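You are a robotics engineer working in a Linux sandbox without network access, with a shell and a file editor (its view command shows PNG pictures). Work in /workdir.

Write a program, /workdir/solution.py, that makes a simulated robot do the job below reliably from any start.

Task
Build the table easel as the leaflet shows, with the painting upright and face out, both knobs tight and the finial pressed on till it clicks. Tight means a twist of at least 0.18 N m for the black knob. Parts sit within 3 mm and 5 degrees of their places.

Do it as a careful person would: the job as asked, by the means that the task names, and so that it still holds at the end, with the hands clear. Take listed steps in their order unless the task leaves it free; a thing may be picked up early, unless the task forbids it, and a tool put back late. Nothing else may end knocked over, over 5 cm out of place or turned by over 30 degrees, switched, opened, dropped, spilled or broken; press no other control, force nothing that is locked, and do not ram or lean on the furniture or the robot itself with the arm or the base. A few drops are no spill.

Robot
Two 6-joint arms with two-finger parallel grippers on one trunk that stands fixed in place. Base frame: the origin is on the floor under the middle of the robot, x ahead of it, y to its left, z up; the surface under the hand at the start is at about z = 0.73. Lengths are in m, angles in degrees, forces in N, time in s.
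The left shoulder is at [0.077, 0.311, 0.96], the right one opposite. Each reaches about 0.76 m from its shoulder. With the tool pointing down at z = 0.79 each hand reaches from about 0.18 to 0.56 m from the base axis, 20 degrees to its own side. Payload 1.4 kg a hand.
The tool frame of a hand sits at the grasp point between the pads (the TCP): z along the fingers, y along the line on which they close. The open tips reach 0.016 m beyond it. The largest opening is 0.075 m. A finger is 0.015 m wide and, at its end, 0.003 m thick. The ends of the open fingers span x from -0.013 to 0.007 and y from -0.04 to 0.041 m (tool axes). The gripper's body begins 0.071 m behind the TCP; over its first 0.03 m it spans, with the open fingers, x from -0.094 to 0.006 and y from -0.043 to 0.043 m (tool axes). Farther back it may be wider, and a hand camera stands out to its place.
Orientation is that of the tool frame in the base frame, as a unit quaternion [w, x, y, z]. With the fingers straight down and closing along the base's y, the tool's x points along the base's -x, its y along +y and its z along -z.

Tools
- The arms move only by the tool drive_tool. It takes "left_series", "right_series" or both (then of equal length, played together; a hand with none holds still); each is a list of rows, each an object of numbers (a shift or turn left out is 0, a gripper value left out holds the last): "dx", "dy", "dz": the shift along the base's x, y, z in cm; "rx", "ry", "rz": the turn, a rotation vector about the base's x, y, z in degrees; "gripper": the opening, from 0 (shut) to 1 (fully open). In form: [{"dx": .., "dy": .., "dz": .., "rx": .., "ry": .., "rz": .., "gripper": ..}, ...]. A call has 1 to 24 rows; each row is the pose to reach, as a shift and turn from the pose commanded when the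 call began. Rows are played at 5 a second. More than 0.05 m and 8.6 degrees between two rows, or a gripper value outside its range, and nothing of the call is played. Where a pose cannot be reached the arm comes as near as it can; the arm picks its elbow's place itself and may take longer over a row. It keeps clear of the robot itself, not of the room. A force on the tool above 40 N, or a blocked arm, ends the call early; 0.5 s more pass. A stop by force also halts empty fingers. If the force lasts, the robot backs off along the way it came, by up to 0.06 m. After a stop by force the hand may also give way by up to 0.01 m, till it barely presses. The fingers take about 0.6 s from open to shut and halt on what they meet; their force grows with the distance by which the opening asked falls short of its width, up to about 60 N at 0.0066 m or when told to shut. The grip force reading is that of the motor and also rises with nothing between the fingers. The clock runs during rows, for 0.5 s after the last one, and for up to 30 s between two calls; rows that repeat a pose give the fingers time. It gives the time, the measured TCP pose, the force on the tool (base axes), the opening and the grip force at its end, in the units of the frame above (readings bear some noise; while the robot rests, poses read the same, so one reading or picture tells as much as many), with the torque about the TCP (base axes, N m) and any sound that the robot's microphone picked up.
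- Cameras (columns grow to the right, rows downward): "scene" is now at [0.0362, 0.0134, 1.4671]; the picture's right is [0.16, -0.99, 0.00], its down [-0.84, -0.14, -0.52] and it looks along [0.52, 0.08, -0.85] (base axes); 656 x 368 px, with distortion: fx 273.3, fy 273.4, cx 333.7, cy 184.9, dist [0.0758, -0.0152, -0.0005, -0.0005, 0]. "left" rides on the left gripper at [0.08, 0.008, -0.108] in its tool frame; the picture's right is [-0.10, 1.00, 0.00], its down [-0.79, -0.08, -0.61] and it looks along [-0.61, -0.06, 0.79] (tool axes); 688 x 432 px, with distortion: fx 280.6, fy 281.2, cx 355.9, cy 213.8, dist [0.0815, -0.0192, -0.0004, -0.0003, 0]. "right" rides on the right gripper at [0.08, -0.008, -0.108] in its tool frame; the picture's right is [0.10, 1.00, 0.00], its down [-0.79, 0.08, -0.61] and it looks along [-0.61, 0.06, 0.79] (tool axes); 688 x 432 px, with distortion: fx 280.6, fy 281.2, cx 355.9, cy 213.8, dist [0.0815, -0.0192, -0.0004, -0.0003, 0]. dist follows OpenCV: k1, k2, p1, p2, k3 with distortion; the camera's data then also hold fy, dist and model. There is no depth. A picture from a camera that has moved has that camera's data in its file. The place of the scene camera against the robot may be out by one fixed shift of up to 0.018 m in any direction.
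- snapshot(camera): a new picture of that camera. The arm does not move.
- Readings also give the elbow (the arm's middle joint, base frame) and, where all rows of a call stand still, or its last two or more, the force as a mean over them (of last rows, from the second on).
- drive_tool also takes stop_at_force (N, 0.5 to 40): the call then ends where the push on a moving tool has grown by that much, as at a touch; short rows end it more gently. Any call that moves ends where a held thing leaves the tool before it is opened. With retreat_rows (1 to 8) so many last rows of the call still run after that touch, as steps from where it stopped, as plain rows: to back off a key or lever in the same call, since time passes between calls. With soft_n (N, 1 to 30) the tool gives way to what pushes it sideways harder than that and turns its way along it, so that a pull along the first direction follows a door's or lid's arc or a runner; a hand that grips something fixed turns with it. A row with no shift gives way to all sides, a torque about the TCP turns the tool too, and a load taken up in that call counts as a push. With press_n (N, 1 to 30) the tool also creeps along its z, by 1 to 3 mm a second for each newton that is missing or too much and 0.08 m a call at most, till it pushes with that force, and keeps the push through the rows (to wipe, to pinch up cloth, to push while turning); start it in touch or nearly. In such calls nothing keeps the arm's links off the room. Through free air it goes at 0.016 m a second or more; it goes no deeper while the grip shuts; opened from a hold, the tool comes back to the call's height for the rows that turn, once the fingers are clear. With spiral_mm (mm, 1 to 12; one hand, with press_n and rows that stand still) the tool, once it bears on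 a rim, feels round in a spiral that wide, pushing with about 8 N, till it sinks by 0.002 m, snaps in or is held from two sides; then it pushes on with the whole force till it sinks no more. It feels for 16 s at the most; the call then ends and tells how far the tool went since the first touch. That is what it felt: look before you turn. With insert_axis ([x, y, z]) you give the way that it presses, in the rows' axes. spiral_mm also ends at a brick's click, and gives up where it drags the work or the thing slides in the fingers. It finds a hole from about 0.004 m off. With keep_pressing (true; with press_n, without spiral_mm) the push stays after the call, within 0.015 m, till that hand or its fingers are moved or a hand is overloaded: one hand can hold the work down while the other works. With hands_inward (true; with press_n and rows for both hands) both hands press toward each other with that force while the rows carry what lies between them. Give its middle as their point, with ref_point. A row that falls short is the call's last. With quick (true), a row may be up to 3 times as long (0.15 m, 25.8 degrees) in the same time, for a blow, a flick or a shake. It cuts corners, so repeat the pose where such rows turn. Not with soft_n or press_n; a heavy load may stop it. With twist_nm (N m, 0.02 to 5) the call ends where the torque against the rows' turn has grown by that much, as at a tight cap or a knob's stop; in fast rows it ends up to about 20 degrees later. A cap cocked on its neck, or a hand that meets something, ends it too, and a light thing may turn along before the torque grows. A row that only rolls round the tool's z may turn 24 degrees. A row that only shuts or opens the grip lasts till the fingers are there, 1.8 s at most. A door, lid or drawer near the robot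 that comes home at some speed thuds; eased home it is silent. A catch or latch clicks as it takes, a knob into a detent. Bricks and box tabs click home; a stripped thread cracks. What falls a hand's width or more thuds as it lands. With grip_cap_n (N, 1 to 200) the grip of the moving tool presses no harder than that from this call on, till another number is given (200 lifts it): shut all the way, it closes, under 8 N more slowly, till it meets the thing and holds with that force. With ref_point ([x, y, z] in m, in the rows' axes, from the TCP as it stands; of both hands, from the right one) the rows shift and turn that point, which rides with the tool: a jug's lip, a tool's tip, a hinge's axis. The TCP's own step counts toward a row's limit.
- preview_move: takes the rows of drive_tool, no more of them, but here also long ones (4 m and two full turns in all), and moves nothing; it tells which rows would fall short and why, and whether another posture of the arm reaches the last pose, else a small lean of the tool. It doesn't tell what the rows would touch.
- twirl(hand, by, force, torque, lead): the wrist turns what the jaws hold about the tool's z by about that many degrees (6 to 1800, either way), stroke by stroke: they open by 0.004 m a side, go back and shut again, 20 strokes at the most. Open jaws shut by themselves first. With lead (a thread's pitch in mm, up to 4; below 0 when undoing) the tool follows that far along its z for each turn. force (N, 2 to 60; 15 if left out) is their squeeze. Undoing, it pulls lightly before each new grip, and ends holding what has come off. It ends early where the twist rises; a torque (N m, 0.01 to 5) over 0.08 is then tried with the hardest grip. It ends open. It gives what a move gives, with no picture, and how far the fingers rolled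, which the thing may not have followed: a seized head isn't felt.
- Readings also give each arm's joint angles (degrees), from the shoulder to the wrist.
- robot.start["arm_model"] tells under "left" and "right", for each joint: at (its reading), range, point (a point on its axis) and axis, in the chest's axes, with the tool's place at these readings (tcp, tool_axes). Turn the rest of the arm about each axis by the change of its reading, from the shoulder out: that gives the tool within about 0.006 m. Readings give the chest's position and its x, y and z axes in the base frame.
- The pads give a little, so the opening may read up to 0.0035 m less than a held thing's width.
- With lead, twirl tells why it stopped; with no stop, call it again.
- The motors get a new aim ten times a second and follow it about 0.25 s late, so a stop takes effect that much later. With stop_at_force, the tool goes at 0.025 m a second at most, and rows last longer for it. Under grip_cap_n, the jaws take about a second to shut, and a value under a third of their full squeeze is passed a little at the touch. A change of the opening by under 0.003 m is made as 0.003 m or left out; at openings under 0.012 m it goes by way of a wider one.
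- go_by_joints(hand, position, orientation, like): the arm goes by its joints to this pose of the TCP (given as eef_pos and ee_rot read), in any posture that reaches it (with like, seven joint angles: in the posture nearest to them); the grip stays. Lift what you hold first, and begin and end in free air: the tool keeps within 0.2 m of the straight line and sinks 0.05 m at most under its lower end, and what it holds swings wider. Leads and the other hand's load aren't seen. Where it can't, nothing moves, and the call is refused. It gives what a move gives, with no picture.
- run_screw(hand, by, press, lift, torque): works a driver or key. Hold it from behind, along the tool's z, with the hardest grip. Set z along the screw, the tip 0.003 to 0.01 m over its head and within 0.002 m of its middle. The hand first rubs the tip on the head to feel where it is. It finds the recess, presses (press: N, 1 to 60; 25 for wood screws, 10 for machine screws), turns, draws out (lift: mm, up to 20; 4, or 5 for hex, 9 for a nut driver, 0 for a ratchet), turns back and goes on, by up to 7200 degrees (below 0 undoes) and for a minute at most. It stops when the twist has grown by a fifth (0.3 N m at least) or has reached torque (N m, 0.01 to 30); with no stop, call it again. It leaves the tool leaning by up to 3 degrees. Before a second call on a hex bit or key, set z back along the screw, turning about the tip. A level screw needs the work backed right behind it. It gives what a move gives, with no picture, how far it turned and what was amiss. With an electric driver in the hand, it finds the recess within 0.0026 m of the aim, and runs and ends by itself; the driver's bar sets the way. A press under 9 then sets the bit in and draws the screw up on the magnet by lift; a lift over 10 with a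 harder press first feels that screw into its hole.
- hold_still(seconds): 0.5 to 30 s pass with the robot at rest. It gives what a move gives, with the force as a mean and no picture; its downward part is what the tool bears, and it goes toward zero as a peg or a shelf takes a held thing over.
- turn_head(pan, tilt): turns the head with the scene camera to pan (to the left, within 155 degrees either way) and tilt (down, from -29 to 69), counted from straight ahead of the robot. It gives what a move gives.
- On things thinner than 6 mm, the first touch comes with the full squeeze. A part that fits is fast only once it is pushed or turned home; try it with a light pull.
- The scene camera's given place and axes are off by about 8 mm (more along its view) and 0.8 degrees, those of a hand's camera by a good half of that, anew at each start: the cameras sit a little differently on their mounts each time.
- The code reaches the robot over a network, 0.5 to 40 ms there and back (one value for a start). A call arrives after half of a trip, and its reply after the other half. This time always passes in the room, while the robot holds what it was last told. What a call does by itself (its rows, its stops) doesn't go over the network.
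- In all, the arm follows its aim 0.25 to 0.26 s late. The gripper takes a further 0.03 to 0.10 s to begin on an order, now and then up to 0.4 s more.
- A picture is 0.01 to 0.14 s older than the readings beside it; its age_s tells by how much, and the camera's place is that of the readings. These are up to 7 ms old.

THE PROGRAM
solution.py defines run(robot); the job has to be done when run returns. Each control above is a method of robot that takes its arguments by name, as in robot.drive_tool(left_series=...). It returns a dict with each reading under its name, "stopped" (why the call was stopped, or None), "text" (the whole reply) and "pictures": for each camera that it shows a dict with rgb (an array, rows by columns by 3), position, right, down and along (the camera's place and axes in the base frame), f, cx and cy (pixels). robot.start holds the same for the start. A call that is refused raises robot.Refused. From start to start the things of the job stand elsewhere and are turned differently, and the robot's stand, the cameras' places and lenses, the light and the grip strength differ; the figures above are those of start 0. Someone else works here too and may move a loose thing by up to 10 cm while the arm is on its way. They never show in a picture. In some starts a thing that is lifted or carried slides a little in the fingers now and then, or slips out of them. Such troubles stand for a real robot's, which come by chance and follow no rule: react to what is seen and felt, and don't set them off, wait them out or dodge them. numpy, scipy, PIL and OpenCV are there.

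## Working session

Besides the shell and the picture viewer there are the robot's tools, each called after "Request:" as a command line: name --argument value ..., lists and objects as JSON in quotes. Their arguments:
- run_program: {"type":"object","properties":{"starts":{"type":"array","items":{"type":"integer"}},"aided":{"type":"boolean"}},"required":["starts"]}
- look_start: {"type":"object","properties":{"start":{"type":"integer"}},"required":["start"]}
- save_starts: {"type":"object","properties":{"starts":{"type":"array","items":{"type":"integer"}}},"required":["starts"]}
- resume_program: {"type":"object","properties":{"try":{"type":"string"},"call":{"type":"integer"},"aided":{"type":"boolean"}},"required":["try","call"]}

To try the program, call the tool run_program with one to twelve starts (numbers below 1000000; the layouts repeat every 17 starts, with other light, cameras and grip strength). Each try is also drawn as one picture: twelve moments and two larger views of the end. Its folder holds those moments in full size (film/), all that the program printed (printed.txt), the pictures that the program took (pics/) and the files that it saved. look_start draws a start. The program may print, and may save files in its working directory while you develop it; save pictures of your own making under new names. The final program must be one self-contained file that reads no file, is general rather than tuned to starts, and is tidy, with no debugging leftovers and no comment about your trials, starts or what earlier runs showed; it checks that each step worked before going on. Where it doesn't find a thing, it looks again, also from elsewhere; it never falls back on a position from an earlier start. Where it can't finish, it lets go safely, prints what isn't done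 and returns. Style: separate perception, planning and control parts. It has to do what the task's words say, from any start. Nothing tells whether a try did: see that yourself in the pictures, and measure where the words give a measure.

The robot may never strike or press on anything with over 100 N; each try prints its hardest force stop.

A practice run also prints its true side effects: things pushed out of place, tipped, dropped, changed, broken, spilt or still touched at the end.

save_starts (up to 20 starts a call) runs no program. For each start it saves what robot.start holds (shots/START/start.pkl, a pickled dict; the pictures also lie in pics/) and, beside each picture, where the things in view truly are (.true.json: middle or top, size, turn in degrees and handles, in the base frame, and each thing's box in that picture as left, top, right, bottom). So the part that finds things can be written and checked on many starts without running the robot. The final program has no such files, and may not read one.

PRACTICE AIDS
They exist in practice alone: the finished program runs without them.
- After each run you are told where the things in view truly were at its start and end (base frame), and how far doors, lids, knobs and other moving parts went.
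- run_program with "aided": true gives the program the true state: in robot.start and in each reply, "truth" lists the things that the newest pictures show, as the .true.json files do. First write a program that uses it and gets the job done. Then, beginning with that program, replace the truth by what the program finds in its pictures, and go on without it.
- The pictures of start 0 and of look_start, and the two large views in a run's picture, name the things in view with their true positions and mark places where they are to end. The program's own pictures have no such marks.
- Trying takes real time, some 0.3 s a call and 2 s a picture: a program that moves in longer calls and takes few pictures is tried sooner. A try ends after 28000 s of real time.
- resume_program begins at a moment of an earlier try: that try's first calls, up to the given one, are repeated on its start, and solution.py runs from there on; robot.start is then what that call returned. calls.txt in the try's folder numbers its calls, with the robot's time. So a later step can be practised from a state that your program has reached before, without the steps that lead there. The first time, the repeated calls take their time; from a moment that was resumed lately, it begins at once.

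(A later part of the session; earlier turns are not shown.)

```bash
cd /workdir/dev; cat src/h_space.py src/i_motion.py src/j_routes.py src/j_site.py
```

```text
# ======================================================================
# Planning, part 1: obstacles and grasps
# ======================================================================

class Space:
    """The obstacles of one moment, from (shape, pose) pairs."""

    def __init__(self, placed):
        self.solids = []
        for shape, T in placed:
            for solid in shape.solids:
                corners, normals = apply(T, solid.corners), solid.planes[:, :3] @ T[:3, :3].T
                self.solids.append((corners.min(0), corners.max(0), normals.T.astype(np.float32),
                                    (solid.planes[:, 3] - normals @ T[:3, 3]).astype(np.float32)))

    def clearance(self, balls, enough=0.03, table=True):
        """For each set of balls (... x m x 4), about how far it is from any obstacle, up to `enough`."""
        flat = balls.reshape(-1, 4).astype(np.float32)
        x, y, z, r = np.ascontiguousarray(flat.T)
        gap = np.minimum(z - r - TABLE_Z, enough) if table else np.full(len(r), enough)
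        reach = r + enough
        lows, highs = (x - reach, y - reach, z - reach), (x + reach, y + reach, z + reach)
        least, most = np.array([a.min(initial=9) for a in lows]), np.array([a.max(initial=-9) for a in highs])
        for low, high, normals, offsets in self.solids:
            if np.any(least > high) or np.any(most < low):
                continue
            near = np.flatnonzero((lows[2] < high[2]) & (lows[1] < high[1]) & (highs[1] > low[1]))
            near = near[(lows[0][near] < high[0]) & (highs[0][near] > low[0]) & (highs[2][near] > low[2])]
            gap[near] = np.minimum(gap[near], (flat[near, :3] @ normals + offsets).max(1, initial=-9) - r[near])
        return gap.reshape(balls.shape[:-1]).min(-1)


@dataclass(eq=False)
class Grasps:
    """Parallel arrays: the tool's pose in the part's axes, the width gripped, and a cost."""
    tool: np.ndarray
    width: np.ndarray
    cost: np.ndarray

    def __len__(self):
        return len(self.cost)

    def pick(self, which):
        return Grasps(self.tool[which], self.width[which], self.cost[which])

    def costing(self, cost):
        """Those with a finite cost, cheapest first."""
        return Grasps(self.tool, self.width, cost).pick(np.argsort(cost)[:np.isfinite(cost).sum()])

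    @property
    def traits(self):
        return np.c_[self.tool[:, :3, 3] / 0.03, self.tool[:, :3, 2] / 0.35, self.tool[:, :3, 1] / 0.5]

    def variety(self, count):
        """Some of the cheapest ones, no two of them much alike."""
        return self.pick(np.array(distinct(self.traits, -self.cost, 1.0, count), int))

    def moved(self, motions):
        """Each of them after each of the motions."""
        tools = (motions[None] @ self.tool[:, None]).reshape(-1, 4, 4)
        return Grasps(tools, np.repeat(self.width, len(motions)), np.repeat(self.cost, len(motions)))


# Where on the pad a grip's middle may lie (x and z in mm), and at what cost.
PAD_SPOTS = ((-5, 2, 0.0), (-3, 7, 0.25), (-1, 10.5, 0.7), (0, 13, 1.1), (3, 12.8, 1.3))


@functools.cache
def grasps_of(kind):
    """All the ways in which a hand can hold that kind of part."""
    tools, widths, costs = [], [], []
    own = Space([(kind.shape, np.eye(4))])
    for middle, axis, width, cost in kind.grips:
        start = frame(axis, X if abs(axis[2]) > 0.9 else Z, np.multiply(middle, MM))
        for flip, (x, z, pad_cost) in itertools.product((1,) if kind.is_round and axis[2] == 0 else (1, -1), PAD_SPOTS):
            around = np.array([start @ turn_z(a) @ turn_x(flip * 90 * DEG) @ turn_y(90 * DEG) @ at_mm(-x, 0, -z)
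                               for a in np.arange(0, 360, 7.5) * DEG])
            balls = place_balls(around, hand_balls((width + 8) * MM))
            fits = own.clearance(balls, table=False) > 2 * MM
            tools += list(around[fits])
            widths += [width * MM] * fits.sum()
            costs += [cost + pad_cost] * fits.sum()
    return Grasps(np.array(tools), np.array(widths), np.array(costs))


# ======================================================================
# Planning, part 2: paths, and places from which to look
# ======================================================================

PARKED = np.array([-30, 0, 92, 78, 90, -20]) * DEG
RAISED = np.array([0, -20, 85, 55, 90, 0]) * DEG
JOINT_REACH = np.array([0.45, 0.5, 0.4, 0.28, 0.22, 0.13])
LEEWAY = 18 * MM


class Setback(Exception):
    """Something did not go as planned; the message tells what."""


class Stopped(Setback):
    """The robot has ended a call early."""


class Missing(Setback):
    def __init__(self, thing, what="is not where it was"):
        super().__init__(f"the {thing.kind.name} {what}")
        self.thing = thing


def join_trees(ends, targets, advance):
    """Grows a tree of ways from each end toward the targets, till they meet; gives the whole way."""
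    trees = [[[end]] for end in ends]

    def grow(tree, target):
        way = tree[np.linalg.norm(([way[-1] for way in tree] - target) * JOINT_REACH, axis=1).argmin()]
        tree.append(way + [advance(way[-1], target)])
        return tree[-1]

    for k, target in enumerate([ends[1], *targets]):
        first = grow(trees[k % 2], target)
        second = grow(trees[1 - k % 2], first[-1])
        if second[-1] is first[-1]:
            return (first + second[-2::-1])[::1 - 2 * (k % 2)]
    return None


def straightened(way, is_free):
    """Leaves out corners of a way, and draws the others in."""
    way = list(way)
    for share in (0.5, 0.25, 0.25, 0.0):
        k = 1
        while k < len(way) - 1:
            if is_free(way[k - 1], way[k + 1]):
                del way[k]
                continue
            for pull in ((way[k - 1] + way[k + 1]) / 2, way[k - 1], way[k + 1]) if share else ():
                corner = way[k] + share * (pull - way[k])
                if is_free(way[k - 1], corner) and is_free(corner, way[k + 1]):
                    way[k] = corner
            k += 1
    return np.array(way)


class MotionPlanner:
    def __init__(self, world):
        self.world = world
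        self.random = np.random.default_rng(0)

    def space(self, without=None, arm=None, more=()):
        """The room and all things at rest, maybe without one of them and with one arm and its load."""
        things = [thing for thing in self.world.things if thing.known and thing is not without and thing.holder in (None, arm)]
        placed = self.world.room + [(thing.shape, thing.pose) for thing in things] + list(more)
        return Space(placed + (arm_shapes(arm.frames, arm.opening) if arm else []))

    def body(self, hand):
        """The balls of a hand and of what it holds."""
        held = self.world.held_by(hand)
        return np.concatenate([hand_balls(hand.opening)] + ([place_balls(held.local, held.kind.balls)] if held else []))

    def clearance(self, hand, q, space, table=True):
        return space.clearance(arm_balls(hand.frames_at(q), self.body(hand)), table=table)

    def detours(self, hand, start, goal, count):
        """Postures to go by: the two ends lifted and drawn back, and others between and around them."""
        normal = self.random.normal
        tools = tool_at(hand.name, np.array([start, goal]))[self.random.integers(2, size=count)]
        back = np.abs(normal(size=(count, 1))) * 0.06 * tools[:, :3, 2]
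        aside = np.c_[normal(size=(count, 2)) * 0.04, np.abs(normal(size=count)) * 0.2]
        tools[:, :3, 3] += aside * self.random.random((count, 1)) - back
        between = start + self.random.random((count, 1)) * (goal - start)
        between += self.random.random((count, 1)) * (RAISED - between) * (0, 1, 1, 0.5, 0.5, 0) + normal(size=(count, 6)) * 18 * DEG
        postures = np.r_[joints_for(hand.name, tools), between]
        return self.random.permutation(postures[joint_room(postures) > 3 * DEG])

    def path(self, hand, goal):
        """Postures between which the arm can go straight to the goal, clear of everything, or None."""
        if not np.all(np.isfinite(goal)):
            raise Setback(f"the {hand.name} arm cannot reach that far")
        space = self.space(arm=self.world.other(hand))
        ends = np.array([hand.q, goal])
        at_ends = self.clearance(hand, ends, space)

        def advance(a, b, leeway):
            """The farthest posture on the straight way from a to b that the arm gets to."""
            postures = np.linspace(a, b, 2 + int(np.abs(a - b) @ JOINT_REACH / 0.012))
            away = np.linalg.norm((postures[:, None] - ends) * JOINT_REACH, axis=2)
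            needed = np.minimum((at_ends - 1.5 * MM + 5 * leeway * away).min(1), leeway)
            for k in range(0, len(postures), 14):
                blocked = self.clearance(hand, postures[k:k + 14], space) <= needed[k:k + 14]
                if blocked.any():
                    return postures[max(k + blocked.argmax() - 3, 0)]
            return b

        for count, leeway in ((40, 1.5 * LEEWAY), (150, LEEWAY), (200, 0.7 * LEEWAY), (300, 0.45 * LEEWAY)):
            way = join_trees(ends, self.detours(hand, *ends, count), functools.partial(advance, leeway=leeway))
            if way is not None:
                return straightened(way, lambda a, b: advance(a, b, leeway) is b)[1:]
        return None

    def way_out(self, hand, length):
        """The pose to which an open hand best draws back from what it has let go."""
        tool, space = hand.pose, self.space(arm=self.world.other(hand))
        x, _, z = tool[:3, :3].T
        ways = unit([-z, -z + 0.5 * x, -z - 0.5 * x, -z + 0.6 * Z, -z + 2 * Z, Z])
        tools = np.array([[shift(*way * length * t) @ tool for t in (0.2, 0.4, 0.7, 1)] for way in ways])
        postures = hand.rough_joints(tools)
        good = np.flatnonzero(joint_room(postures).min(1) > min(0, joint_room(hand.q)) - 2 * DEG)
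        if not len(good):
            return tool
        gaps = space.clearance(arm_balls(hand.frames_for(tools[good]), self.body(hand)), 0.01)
        return tools[good[np.argmax(gaps.min(1) + 0.2 * gaps.mean(1) + 1.5 * MM * (good == 0))], -1]

    def outlooks(self, hand, focus, space, distances, count):
        """Free postures, unlike each other, in which the hand's camera has the focus in plain sight."""
        tries = 6000
        toward = unit(self.random.normal(size=(tries, 3)))
        toward[:, 2] = np.abs(toward[:, 2])
        distance = self.random.uniform(*distances, (tries, 1))
        aside = np.c_[self.random.uniform(-0.5, 0.5, tries), self.random.uniform(-0.5, -0.1, tries), np.ones(tries)]
        cameras = frame(-toward, self.random.normal(size=(tries, 3)), focus + toward * distance) @ inverse(frame(aside, X))
        postures = hand.rough_joints(cameras @ inverse(hand.camera.local))
        good = np.flatnonzero(joint_room(postures) > 5 * DEG)[:900]
        sight = focus + toward[good, None] * np.linspace(0.045, distance[good, 0], 10, axis=1)[..., None]
        good = good[space.clearance(np.concatenate([sight, np.zeros(sight.shape[:2] + (1,))], 2)) > 3 * MM]
        good = good[self.clearance(hand, postures[good], space) > 1.4 * LEEWAY] if len(good) else good
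        effort = distance[good, 0] + 0.05 * np.linalg.norm((postures[good] - hand.q) * JOINT_REACH, axis=1)
        return postures[good[distinct(toward[good], -effort, 0.3, count)]]

    def best_outlook(self, hand, nodes, focus, doubt, space, distances=(0.13, 0.27)):
        """The posture whose picture of the nodes would leave the least doubt(covariance), and that doubt."""
        now, best = hand.q, (None, math.inf)
        for posture in [now] + list(self.outlooks(hand, focus, space, distances, 14)):
            hand.q = posture
            view = View(self.world, hand.lens, hand.camera)
            view.aim(spread(0.7, 0.15))
            left = doubt(view.promise(nodes)) * (1 + 0.3 * np.linalg.norm((posture - now) * JOINT_REACH))
            best = min(best, (posture, left), key=lambda pair: pair[1])
        hand.q = now
        return best
# ======================================================================
# Planning, part 3: which hand takes a part how, and whether it has to change hands
# ======================================================================

BACK_OFF = 40 * MM
STAND_OFF = 22 * MM
TAKING_SLACK = 12 * MM
LEAVING_SLACK = 7 * MM
DEAD_END = 12.0


@dataclass(eq=False)
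class Berth:
    """Where a part is taken or put: its pose (or several), the shift that brings it clear, and extra costs."""
    pose: np.ndarray
    clear: np.ndarray
    slack: float
    weigh: object = None
    grasps: dict = None

    @property
    def stations(self):
        """The tool's way: (motion in the room, motion in its own axes, slack of the fingers). The first three are its ends."""
        count = math.ceil(np.linalg.norm(self.clear) / 0.03)
        return ([(np.eye(4), shift(z=-back), self.slack) for back in (0, BACK_OFF)]
                + [(shift(*self.clear * k / count), np.eye(4), 0.0) for k in range(count, 0, -1)])


@dataclass(eq=False)
class Route:
    """The grasp to begin with, and the part's next pose: its goal, a meeting with the other hand, or the table."""
    cost: float
    hand: Hand
    grasp: Grasps
    then: str
    pose: np.ndarray
    next_grasp: Grasps = None


def resting(T, kind):
    return Berth(T, Z * (0.045 if kind.name == "painting" else 0.03), TAKING_SLACK)


def stroke_lengths(cost):
    """For each spin of a round part, how many further ones, clockwise, are workable too."""
    workable, length = np.isfinite(cost), np.zeros(cost.shape, int)
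    for k in range(1, 14):
        workable = workable & np.isfinite(np.roll(cost, k, axis=-2))
        length += workable
    return length


def goal_of(step, easel):
    """The berth at which a step's part is let go."""
    out = easel[:3, :3] @ step.out

    def weigh(tools, cost):
        slant = 1 + tools[..., :3, :3] @ unit(TOOL_OFFSET) @ out
        if step.kind.name == "knob":
            length = stroke_lengths(cost)
            return np.where(length >= 4, cost + 10 / np.maximum(length, 1) + slant, np.inf)
        return cost + 3 * slant if step.kind.name in ("peg", "finial") else cost

    return Berth(easel @ step.lifted(0), out * (step.travel + STAND_OFF), LEAVING_SLACK, weigh)


def room_cost(room):
    return 0.9 * np.exp(-room / (12 * DEG))


def gap_cost(gap):
    return 1.2 * np.exp(-gap / (2.5 * MM))


def cheapest(routes):
    return min((route for route in routes if route), key=lambda route: route.cost, default=None)


class RoutePlanner(MotionPlanner):
    def rate(self, hand, kind, grasps, berth, space, lenient=False):
        """The cost of working at the berth, for each of its poses, each look-alike pose and each grasp."""
        tools = berth.pose[..., None, None, :, :] @ kind.alike()[:, None] @ grasps.tool
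        flat, width = tools.reshape(-1, 4, 4), np.broadcast_to(grasps.width, tools.shape[:-2]).ravel()
        stations = berth.stations
        room, gap = np.full((2, len(flat)), np.inf)
        live = np.arange(len(flat))
        for before, after, _ in stations[:3]:
            postures = hand.rough_joints(before @ flat[live] @ after)
            room[live] = np.minimum(room[live], joint_room(postures))
            live = live[room[live] > (0.5 if lenient else 4) * DEG]
        for every, (before, after, slack) in itertools.product((7, 1), stations):
            for across in np.unique(width[live]):
                some = live[width[live] == across]
                frames = hand.frames_for(before @ flat[some] @ after)
                balls = hand_balls(min(across + slack, FULL_OPENING))[::-every]
                gap[some] = np.minimum(gap[some], space.clearance(arm_balls(frames, balls), 0.012))
            live = live[gap[live] > (-1.5 if lenient else 1.0) * MM]
        cost = np.full(len(flat), np.inf)
        cost[live] = room_cost(room[live]) + gap_cost(gap[live])
        cost = cost.reshape(tools.shape[:-2])
        return berth.weigh(tools, cost) if berth.weigh else cost

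    def takers(self, thing, space):
        """For each hand, the grasps by which it can take the part where it lies, or the one it has."""
        if thing.holder:
            grasp = Grasps(inverse(thing.local)[None], np.array([thing.width]), np.zeros(1))
            return {hand: grasp.pick(slice(int(hand is thing.holder))) for hand in self.world.hands.values()}
        grasps, alike, found = grasps_of(thing.kind), thing.kind.alike(), {}
        for hand in self.world.hands.values():
            cost = self.rate(hand, thing.kind, grasps, resting(thing.pose, thing.kind), space)
            found[hand] = Grasps(alike[cost.argmin(0)] @ grasps.tool, grasps.width, None).costing(grasps.cost + cost.min(0))
        return found

    def finishers(self, kind, goal, space):
        """For each hand, the grasps by which it can put the part at the goal."""
        if goal.grasps is None:
            grasps = grasps_of(kind)
            goal.grasps = {hand: grasps.costing(grasps.cost + self.rate(hand, kind, grasps, goal, space).min(0))
                           for hand in self.world.hands.values()}
        return goal.grasps

    def direct(self, hand, kind, grasps, goal, space, lenient):
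        if not len(grasps):
            return None
        cost = self.rate(hand, kind, grasps, goal, space, lenient) + grasps.cost
        like, best = np.unravel_index(cost.argmin(), cost.shape)
        if np.isfinite(cost.min()):
            return Route(cost.min(), hand, grasps.pick([best]), "goal", goal.pose @ kind.alike()[like])

    @functools.cache
    def meeting_postures(self, hand):
        """Postures that put a hand where the other one can come, too."""
        postures = self.random.uniform(JOINT_LOW, JOINT_HIGH, (400000, 6))
        postures = postures[(joint_room(postures) > 14 * DEG) & (np.abs(postures[:, 0] - 25 * DEG) < 65 * DEG)]
        x, y, z = tool_at(hand.name, postures)[:, :3, 3].T
        return postures[(np.abs(x - 0.4) < 0.16) & (np.abs(y) < 0.25) & (np.abs(z - 1.0) < 0.17)][:2500]

    def by_other_hand(self, giver, kind, gives, takes, space):
        """The best way to pass the part from one hand to the other."""
        taker, drawn_back = self.world.other(giver), shift(z=-BACK_OFF)
        if not len(gives) or not len(takes):
            return None
        postures = self.meeting_postures(giver)
        postures = postures[space.clearance(arm_balls(giver.frames_at(postures), hand_balls(0.05)[::-3]), 0.05) > 2.5 * LEEWAY]
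        tools = giver.frames_at(postures)[:, 6]
        own_room = np.minimum(joint_room(postures), joint_room(giver.rough_joints(tools @ drawn_back)))
        gives, takes = gives.variety(24), takes.variety(60).moved(kind.alike(30 * DEG))
        options = []
        for a, (give, width, cost) in enumerate(zip(gives.tool, gives.width, gives.cost)):
            hand = Space(hand_shapes(give, width + LEAVING_SLACK))
            gap = np.array([hand.clearance(place_balls(takes.tool, hand_balls(across + TAKING_SLACK)), 0.02, table=False)
                            for across in (takes.width.min(), takes.width.max())]).min(0)
            fitting = takes.costing(np.where(gap > 4 * MM, takes.cost + np.exp(-gap / (8 * MM)), np.inf)).variety(10)
            for b, take in enumerate(fitting.tool):
                second = tools @ inverse(give) @ take
                room = np.minimum(own_room, joint_room(taker.rough_joints(second)))
                live = np.flatnonzero(room > 7 * DEG)
                room = np.minimum(room[live], joint_room(taker.rough_joints(second[live] @ drawn_back)))
                live, room = live[room > 7 * DEG], room[room > 7 * DEG]
                total = cost + fitting.cost[b] + room_cost(room) + 2 * (tools[live, 2, 3] - 0.85)
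                options += [(total[k], a, fitting.pick([b]), live[k]) for k in np.argsort(total)[:4]]
        for cost, a, take, k in sorted(options, key=lambda option: option[0])[:120]:
            part = tools[k] @ inverse(gives.tool[a])
            frames = taker.frames_for(part @ take.tool @ np.array([np.eye(4), drawn_back]))
            first = Space(arm_shapes(giver.frames_at(postures[k]), gives.width[a])[2:])
            balls = arm_balls(frames, hand_balls(FULL_OPENING))
            if (min(space.clearance(balls, 0.05).min(), space.clearance(place_balls(part, kind.balls), 0.05)) > 2 * LEEWAY
                    and first.clearance(arm_balls(frames, BODY_BALLS)).min() > 12 * MM):
                return Route(cost + 2.0, giver, gives.pick([a]), "other hand", part, take)

    def there_and_back(self, hand, kind, gives, finishes, space):
        """A way to pass the part to the other hand, so that this one can take it anew."""
        between, routes = grasps_of(kind).variety(40), []
        for k in range(len(between) if len(gives) and len(finishes) else 0):
            back = self.by_other_hand(self.world.other(hand), kind, between.pick([k]), finishes, space)
            there = back and self.by_other_hand(hand, kind, gives, between.pick([k]), space)
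            if there:
                there.cost += back.cost
                routes.append(there)
        return cheapest(routes)

    def free_spots(self, kind, space, count):
        """Poses in which the part could lie on the bare table."""
        spots = np.array([shift(x, y, TABLE_Z) @ turn_z(yaw) @ kind.rests[int(rest * kind.steady)] for x, y, yaw, rest in
                          self.random.uniform((0.22, -0.45, 0, 0), (0.52, 0.45, 2 * math.pi, 1), (12 * count, 4))])
        return spots[space.clearance(place_balls(spots, kind.balls), table=False) > 0.02][:count]

    def by_table(self, kind, takers, finishers, space):
        """The best way to put the part down so that it can be taken anew, if possible by one of the finishers."""
        spots = self.free_spots(kind, space, 30 if kind.is_round else 150)
        if not len(spots):
            return None
        berth, onward, routes = resting(spots, kind), np.full(len(spots), DEAD_END), []
        for hand, grasps in finishers.items():
            if len(grasps):
                grasps = grasps.variety(20)
                onward = np.minimum(onward, (self.rate(hand, kind, grasps, berth, space) + grasps.cost).min((1, 2)))
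        for hand, grasps in takers.items():
            if len(grasps):
                grasps = grasps.variety(20)
                cost = self.rate(hand, kind, grasps, berth, space) + grasps.cost + onward[:, None, None]
                spot, like, best = np.unravel_index(cost.argmin(), cost.shape)
                if np.isfinite(cost.min()):
                    routes.append(Route(cost.min() + 1.5, hand, grasps.pick([best]), "table", spots[spot] @ kind.alike()[like]))
        return cheapest(routes)

    def route(self, thing, goal):
        """The best way to get the part from where it is to the goal, or None."""
        kind, space = thing.kind, self.space(without=thing)
        takers = self.takers(thing, space)
        best = cheapest(self.direct(hand, kind, grasps, goal, space, thing.holder is not None) for hand, grasps in takers.items())
        if best is None or (best.cost > 4.5 and not thing.holder):
            finishers = self.finishers(kind, goal, space)
            best = cheapest([best, self.by_table(kind, takers, finishers, space)] + [
                self.by_other_hand(hand, kind, grasps, finishers[self.world.other(hand)], space)
                for hand, grasps in takers.items() if kind.passable])
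            if kind.passable and (best is None or best.cost > DEAD_END):
                best = cheapest([best] + [self.there_and_back(hand, kind, grasps, finishers[hand], space)
                                          for hand, grasps in takers.items()])
        return best

    def best_turner(self, knob):
        """The hand that can best turn a knob on its stud, and the tool's pose in the knob's axes."""
        goal = goal_of(knob.place, self.world.one("base").pose @ EASEL)
        hand, grasps = min(self.finishers(knob.kind, goal, self.space(without=knob)).items(),
                           key=lambda pair: pair[1].cost.min(initial=np.inf))
        if not len(grasps):
            raise Setback(f"no hand can turn the {knob.place.name}")
        return hand, grasps.tool[0]

    def easiest(self, things, goal):
        """That one of some like parts which is the easiest to get to the goal, and its route."""
        routes = {thing: self.route(thing, goal) for thing in things}
        best = cheapest(routes.values())
        if best is None:
            raise Setback(f"no hand can reach the {things[0].kind.name}")
        return next(thing for thing in things if routes[thing] is best), best
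# ======================================================================
# Planning, part 4: where to stand the base, so that the short arms reach every step
# ======================================================================

CHANGE_OF_HANDS, CHANGE_OF_GRIP = 3.0, 6.0


class SitePlanner(RoutePlanner):
    def free_sites(self):
        base = self.world.one("base")
        sites = np.array([shift(x, y, TABLE_Z) @ turn_z(yaw) for x in np.arange(0.26, 0.45, 0.02)
                          for y in np.arange(-0.24, 0.25, 0.03) for yaw in np.arange(0, 360, 12) * DEG])
        rim = np.c_[base.shape.skin[:360:3], np.zeros(120)]
        sites = sites[self.space(without=base).clearance(place_balls(sites, rim), table=False) > 0.02]
        return sites[np.linalg.norm(sites[:, :2, 3], axis=1) < 0.47]

    def fetching_costs(self, kind):
        """For each hand and each grasp, what it would cost to get such a part held that way."""
        grasps, costs = grasps_of(kind), []
        for thing in self.world.all(kind.name):
            direct = np.array([self.rate(hand, kind, grasps, resting(thing.pose, kind), self.space(without=thing)).min(0)
                               for hand in self.world.hands.values()])
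            passed = np.where(np.isfinite(direct[::-1].min(1, keepdims=True)) & kind.passable, CHANGE_OF_HANDS, CHANGE_OF_GRIP)
            costs.append(np.minimum(direct, passed))
        return dict(zip(self.world.hands.values(), grasps.cost + np.mean(costs, 0)))

    def reach_costs(self, step, sites, fetching):
        """About what a step would cost at each site, judged by the easel's own parts and the arms' reach."""
        easel, kind, all_grasps = shift(z=TABLE_Z) @ EASEL, step.kind, grasps_of(step.kind)
        berth = goal_of(step, easel)
        built = Space([(earlier.kind.shape, easel @ earlier.place) for earlier in STEPS[:STEPS.index(step)]])
        tools = berth.pose @ kind.alike()[:, None] @ all_grasps.tool
        gap = np.full(tools.shape[:2], np.inf)
        for (before, after, slack), across in itertools.product(berth.stations, np.unique(all_grasps.width)):
            some = (all_grasps.width == across) & (gap > MM)
            balls = place_balls(before @ tools[some] @ after, hand_balls(across + slack)[::-4])
            gap[some] = np.minimum(gap[some], built.clearance(balls, 0.012))
        tightness = np.where(gap > MM, gap_cost(np.maximum(gap, 0)), np.inf)
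        best = np.full(len(sites), np.inf)
        for hand, cost in fetching.items():
            traits = all_grasps.traits
            chosen = np.unique(np.concatenate([
                distinct(traits, -(own + tightness.min(0)), 1.0, 12 if kind.is_round else 50) for own in (cost, all_grasps.cost)]))
            chosen = chosen[np.isfinite(tightness.min(0)[chosen])]
            on_table = (sites @ shift(z=-TABLE_Z))[:, None, None]
            room = np.min([joint_room(hand.rough_joints(on_table @ (before @ tools[:, chosen] @ after)))
                           for before, after, _ in berth.stations[:3]], 0)
            costs = np.where(room > 6 * DEG, room_cost(room) + tightness[:, chosen], np.inf)
            best = np.minimum(best, (berth.weigh(tools[:, chosen], costs) + cost[chosen]).min((1, 2)))
        return best

    def rehearse(self, site):
        """What the routes of all steps would cost with the base at a site."""
        before, waiting, total = self.world.values(), list(self.world.things), 0.0
        try:
            for step in STEPS:
                goal = goal_of(step, site @ EASEL) if step.hosts else resting(site, step.kind)
                thing, route = self.easiest([thing for thing in waiting if thing.kind is step.kind], goal)
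                thing.local = site @ EASEL @ step.place
                waiting.remove(thing)
                total += route.cost
                note("   ", step.name, "%.1f" % route.cost, route.hand.name, route.then)  # DEV
        except Setback as setback:
            note("   ", setback)  # DEV
            total += 100 * len(waiting)
        self.world.restore(before)
        return total

    def site(self):
        """The best pose for the base."""
        sites = self.free_sites()
        costs = np.zeros(len(sites))
        for name in ("ledge", "knob", "peg", "painting", "finial", "upright", "mast", "holder", "rail", "collar"):
            fetching = self.fetching_costs(KINDS[name])
            for step in (step for step in STEPS if step.kind.name == name):
                costs += np.minimum(np.concatenate([self.reach_costs(step, sites, fetching)]), 30)
                hopeful = np.argsort(costs)[:max(150, len(costs) // 2)]
                sites, costs = sites[hopeful], costs[hopeful]
        traits = np.c_[sites[:, :2, 3] / 0.04, sites[:, :2, 0] / 0.3]
        best = (math.inf, None)
        for count, k in enumerate(distinct(traits, -costs, 1.0, 12)):
            note("  site", sites[k, :2, 3], round(heading(sites[k]) / DEG), "%.1f" % costs[k])  # DEV
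            best = min(best, (self.rehearse(sites[k]), sites[k]), key=lambda pair: pair[0])
            if best[0] < costs[k] + 6 or (best[0] < 100 and count >= 3):
                break
        return best[1]
```

```bash
cd /workdir/dev; cat exp1.py r1.py devtail.py build.py tr.py
```

```text
NAMES={'easel base':'base','easel upright':'upright','easel mast':'mast','stop peg':'peg','easel ledge':'ledge','landscape painting':'painting','canvas holder':'holder','top rail':'rail','brass collar':'collar','black knob':'knob','walnut finial':'finial'}
def truth_pose(t):
    n=NAMES[t['name']];k=KINDS[n];R=turn_z(t['yaw']*DEG)
    if n in('upright','mast','peg'):R=R@turn_x(-90*DEG)
    if n=='holder':R=R@turn_y(math.pi)
    if n=='finial':R=R@turn_x(-82*DEG)
    return shift(*t['centre'])@R@shift(*-k.shape.middle)
SITE=shift(0.37,0.05,TABLE_Z)@turn_z(200*DEG)
def setup(robot):
    robot=Proxy(robot);w=World();w.logged=True
    rig=Rig(robot,w);P=SitePlanner(w);H=Handling(w,rig,P)
    if RESUME: resume(rig);return robot,w,rig,P,H
    for k,h in w.hands.items(): h.lens=Lens(robot.start['pictures'][k])
    out=[(NAMES[t['name']],truth_pose(t)) for t in robot.truth if t['name'] in NAMES]
    out=[(n,T@turn_z(math.pi)@at_mm(0,16,0) if n=='holder' and False else T) for n,T in out]
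    m=next(T for n,T in out if n=='mast');p=next(T for n,T in out if n=='painting')
    c=apply(m,(-0.0185,0,0.1195));out.append(('tray',shift(c[0],c[1],TABLE_Z)@turn_z(heading(m))))
    c=apply(p,(0,-0.1,0));out.append(('board',shift(c[0],c[1],TABLE_Z)@turn_z(heading(p)+math.pi/2)))
    for n,T in sorted(out,key=lambda p:p[0] not in('tray','board')):
        if n=='holder': T=shift(*apply(T,KINDS[n].shape.middle))@pose(T[:3,:3])@turn_z(HFLIP)@shift(*-KINDS[n].shape.middle)
        t=next(t for t in w.all(n) if not t.known);w.put(t,T,on_a_level(T,1.5,1 if n!='finial' else 40,0.5,0.3 if KINDS[n].lies_flat else 3),w.one('board') if n in('peg','painting','holder') else None)
    for k,h in w.hands.items():
        for focus in ([(0.5,0.4,0.74),(0.5,0.15,0.74)] if k=='left' else [(0.5,-0.3,0.74),(0.5,-0.1,0.74)]):
            for q in P.outlooks(h,np.array(focus),P.space(arm=w.other(h)),(0.25,0.3),4)[::3]:
                H.go(h,q);H.look(h)
                for x in robot.truth:
                    t=next((t for t in w.all(NAMES.get(x['name'])) if not t.known),None)
                    if t and all(np.linalg.norm(o.middle-x['centre'])>0.015 for o in w.all(t.kind.name) if o.known): w.put(t,truth_pose(x),on_a_level(truth_pose(x),2,1,1,3));note('added',x)
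        H.park(h);note(h.local/DEG)
    checkpoint(rig,'surveyed')
    return robot,w,rig,P,H
HFLIP=math.pi;SITES=[]
def try_step(w,rig,P,H,st):
    note('STEP',st.name)
    for h in list(rig.adrift):
        if not w.held_by(h): H.park(h);q0=h.q.copy();rig.resync(h);note('resync',(h.q-q0)/DEG)
    ts=[x for x in w.all(st.kind.name) if x.holder] or [t for t in w.all(st.kind.name) if not t.place]
    if not st.hosts:
        if not SITES: SITES.append(P.site())
        t=ts[0];H.put_down(t,H.bring(t,resting(SITES[0],st.kind)));t.place=st
    else:
        goal=goal_of(st,w.one('base').pose@EASEL);t=P.easiest(ts,goal)[0];T=H.bring(t,goal);w.relabel(t,inverse(T)@goal.pose)
        t.width;checkpoint(rig,'holding '+st.name) ;FITTINGS.get(st.kind.name,Fitting)(H,st,t).run()
        if st.kind.name=='knob': checkpoint(rig,'threaded');Tightening(H,st,t).run()
    truth_report(rig.robot,w,st.kind.name);checkpoint(rig,st.name)

def refind(w,rig,H,t):
    last=t.middle;h=t.holder
    if h:
        w.put(t,t.pose,spread(5,5));h.load=0;w.forget(t);rig.grip(h,0.04)
    for h in w.hands.values():
        if not w.held_by(h): H.park(h)
    c=[]
    for cam in ('scene','left','right'):
        rig.picture(cam);c+=[x for x in rig.robot.truth if NAMES.get(x['name'])==t.kind.name]
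    others=[o for o in w.all(t.kind.name) if o is not t and o.known]
    c=[x for x in c if all(np.linalg.norm(o.middle-x['centre'])>0.012 for o in others)]
    x=min(c,key=lambda x:np.linalg.norm(last-x['centre']));note('REFOUND',x)
    T=truth_pose(x)
    if t.kind.name=='holder': T=shift(*apply(T,t.shape.middle))@pose(T[:3,:3])@turn_z(HFLIP)@shift(*-t.shape.middle)
    w.put(t,T,on_a_level(T,2,2,1,1))
def do_step(w,rig,P,H,st):
    for k in range(3):
        try: return try_step(w,rig,P,H,st)
        except Missing as e: note('MISSING',e);refind(w,rig,H,e.thing)
    raise Setback('gave up')
def truth_report(robot,w,only=''):
    T={}
    for t in TRACE:
        if t[0]=='truth':
            for x in t[2]: T.setdefault(x['name'],[]).append((t[1],x))
    b=T['easel base'][-1][1];B=shift(b['centre'][0],b['centre'][1],TABLE_Z)@turn_z(b['yaw']*DEG)@EASEL
    for x in robot.truth:
        p=apply(inverse(B),x['centre'])*1e3
        if abs(p[0])<100 and abs(p[1])<50 and 'base' not in x['name'] and only in x['name']: note('  truth',x['name'],p.round(1),x.get('yaw'),x.get('tilt'))
def run(robot):
    try:
        robot,w,rig,P,H=setup(robot)
        for st in STEPS[:-1]:
            if not w.at(st): do_step(w,rig,P,H,st)
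    except Exception: traceback.print_exc(file=__import__('sys').stdout)
    save_trace()
import pickle, base64, zlib, time, traceback
np.set_printoptions(precision=2, suppress=True, linewidth=200)
TRACE = []
CLOCK = [0.0]
def note(*a): print("%6.1f" % CLOCK[0], *a, flush=True)
def six(d): return "[%.1f %.1f %.1f|%.1f %.1f %.1f]" % (*(d[:3] * 1e3), *(d[3:] / DEG))
def dump(w):
    idx = lambda n: None if n is None else w.nodes.index(n)
    return dict(cov=w.cov.copy(), local=[None if n.local is None else n.local.copy() for n in w.nodes], parent=[idx(getattr(n, "parent", None)) for n in w.nodes],
                things=[(None if t.place is None else STEPS.index(t.place), t.width) for t in w.things],
                hands={k: (h.q, h.came_from, h.opening, h.load, dict(h.lens.__dict__)) for k, h in w.hands.items()},
                room=[([s.corners for s in sh.solids], T) for sh, T in w.room[1:]])
def load(w, d):
    w.cov = d["cov"].copy()
    for n, l, p in zip(w.nodes, d["local"], d["parent"]):
        n.local = l
        if not isinstance(n, Hand): n.parent = None if p is None else w.nodes[p]
    for t, (p, wd) in zip(w.things, d["things"]): t.place, t.width = None if p is None else STEPS[p], wd
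    for k, h in w.hands.items():
        h.q, h.came_from, h.opening, h.load, L = d["hands"][k]; h.lens = Lens.__new__(Lens); h.lens.__dict__.update(L)
    w.room = w.room[:1]
    for cs, T in d["room"]:
        sh = Shape(); sh.solids = [Solid(c, hull_planes(c), []) for c in cs]; w.room.append((sh, T))
    return w
class Proxy:
    def __init__(s, r): s._r = r; s.start = r.start; s.Refused = r.Refused; s.count = 0; s.truth = r.start.get("truth")
    def __getattr__(s, k):
        def f(*a, **kw):
            r = getattr(s._r, k)(*a, **kw); s.count += 1; CLOCK[0] = r.get("clock", CLOCK[0])
            if r.get("truth"): s.truth = r["truth"]; TRACE.append(("truth", s.count, r["truth"]))
            snd = [l for l in r.get("text", "").split("\n") if "sound" in l.lower() or "heard" in l.lower() or "click" in l.lower() or "thud" in l.lower()]
            if snd: note("  SOUND", snd)
            return r
        return f
def checkpoint(rig, tag, **more):
    pickle.dump(dict(world=dump(rig.world), aim={h.name: a for h, a in rig.aim.items()}, trim={h.name: a for h, a in rig.trim.items()}, count=rig.robot.count, **more), open("cp%04d.pkl" % rig.robot.count, "wb"))
    note("CHECKPOINT", rig.robot.count, tag)
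def resume(rig):
    d = pickle.loads(zlib.decompress(base64.b64decode(RESUME))); load(rig.world, d["world"]); rig.robot.count = d["count"]
    for k, h in rig.world.hands.items(): rig.aim[h], rig.trim[h] = d["aim"][k], d["trim"][k]
    return d
def save_trace():
    for t in TRACE:
        if t[0] == "look": t[2]["cov"] = t[2]["cov"].astype(np.float64)
        if t[0] == "move": t[7].pop("pictures", None); t[7].pop("truth", None)
    pickle.dump(TRACE, open("trace.pkl", "wb"))
DEPTH = [0]
def _logged(name, describe):
    plain = getattr(World, name)
    def f(w, *a, **k):
        if not DEPTH[0] and getattr(w, "logged", False) and a[0] is not w.lens and "match_loosely" not in [x.name for x in traceback.extract_stack(limit=3)]: TRACE.append(("op", name, w.nodes.index(a[0])) + describe(w, *a, **k))
        DEPTH[0] += 1
        try: return plain(w, *a, **k)
        finally: DEPTH[0] -= 1
    setattr(World, name, f)
_ix = lambda w, n: None if n is None else w.nodes.index(n)
_logged("put", lambda w, n, T, c, parent=None, tied_to=None: (T if T is None or tied_to is None else inverse(tied_to.pose) @ T, c, _ix(w, parent), _ix(w, tied_to)))
_logged("loosen", lambda w, n, c: (c,))
_logged("relabel", lambda w, n, m: (m,))
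_logged("arm_moved", lambda w, n, q, c: (q, c))
"""build.py: lib.py only | build.py exp.py [cp.pkl]: dev solution | build.py final: clean solution"""
import glob,sys,py_compile,os,zlib,base64
os.chdir('/workdir/dev')
src=''.join(open(f).read().rstrip('\n')+'\n\n\n' for f in sorted(glob.glob('src/*.py'))).rstrip('\n')+'\n'
tail='\n\n'+open('devtail.py').read()
open('lib.py','w').write(src+tail);py_compile.compile('lib.py',doraise=True)
a=sys.argv[1:]
if a==['final']:
    import re
    out=''.join(l for l in src.splitlines(True) if not l.rstrip().endswith('# DEV'))
    out=re.sub(r'\n\n\n(?=    )','\n\n',out);out=re.sub(r'\n{4,}','\n\n\n',out)
elif a:
    cp=[f for f in a if f.endswith('.pkl')]
    out=src+tail+'\nRESUME=%r\n'%(base64.b64encode(zlib.compress(open(cp[0],'rb').read())) if cp else None)+''.join('\n\n'+open(f).read() for f in a if f.endswith('.py'))
if a: open('../solution.py','w').write(out);py_compile.compile('../solution.py',doraise=True)
print(src.count('\n'),'lines')
from tools import *
import sys
tr=pickle.load(open(f'/workdir/runs/{sys.argv[1]}/trace.pkl','rb'))
t0,t1=float(sys.argv[2]),float(sys.argv[3])
for t in tr:
    if t[0]=='move' and t0<=t[7]['clock']<=t1:
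        r=t[7];extra=[l for l in r['text'].split('\n') if not any(l.startswith(k) for k in('clock','left_','right_','chest','head pan'))]
        print(r['clock'],t[1],'q',(t[5]/DEG).round(),'miss',((t[3][-1]-t[5])/DEG).round(1),r['stopped'],extra)
```

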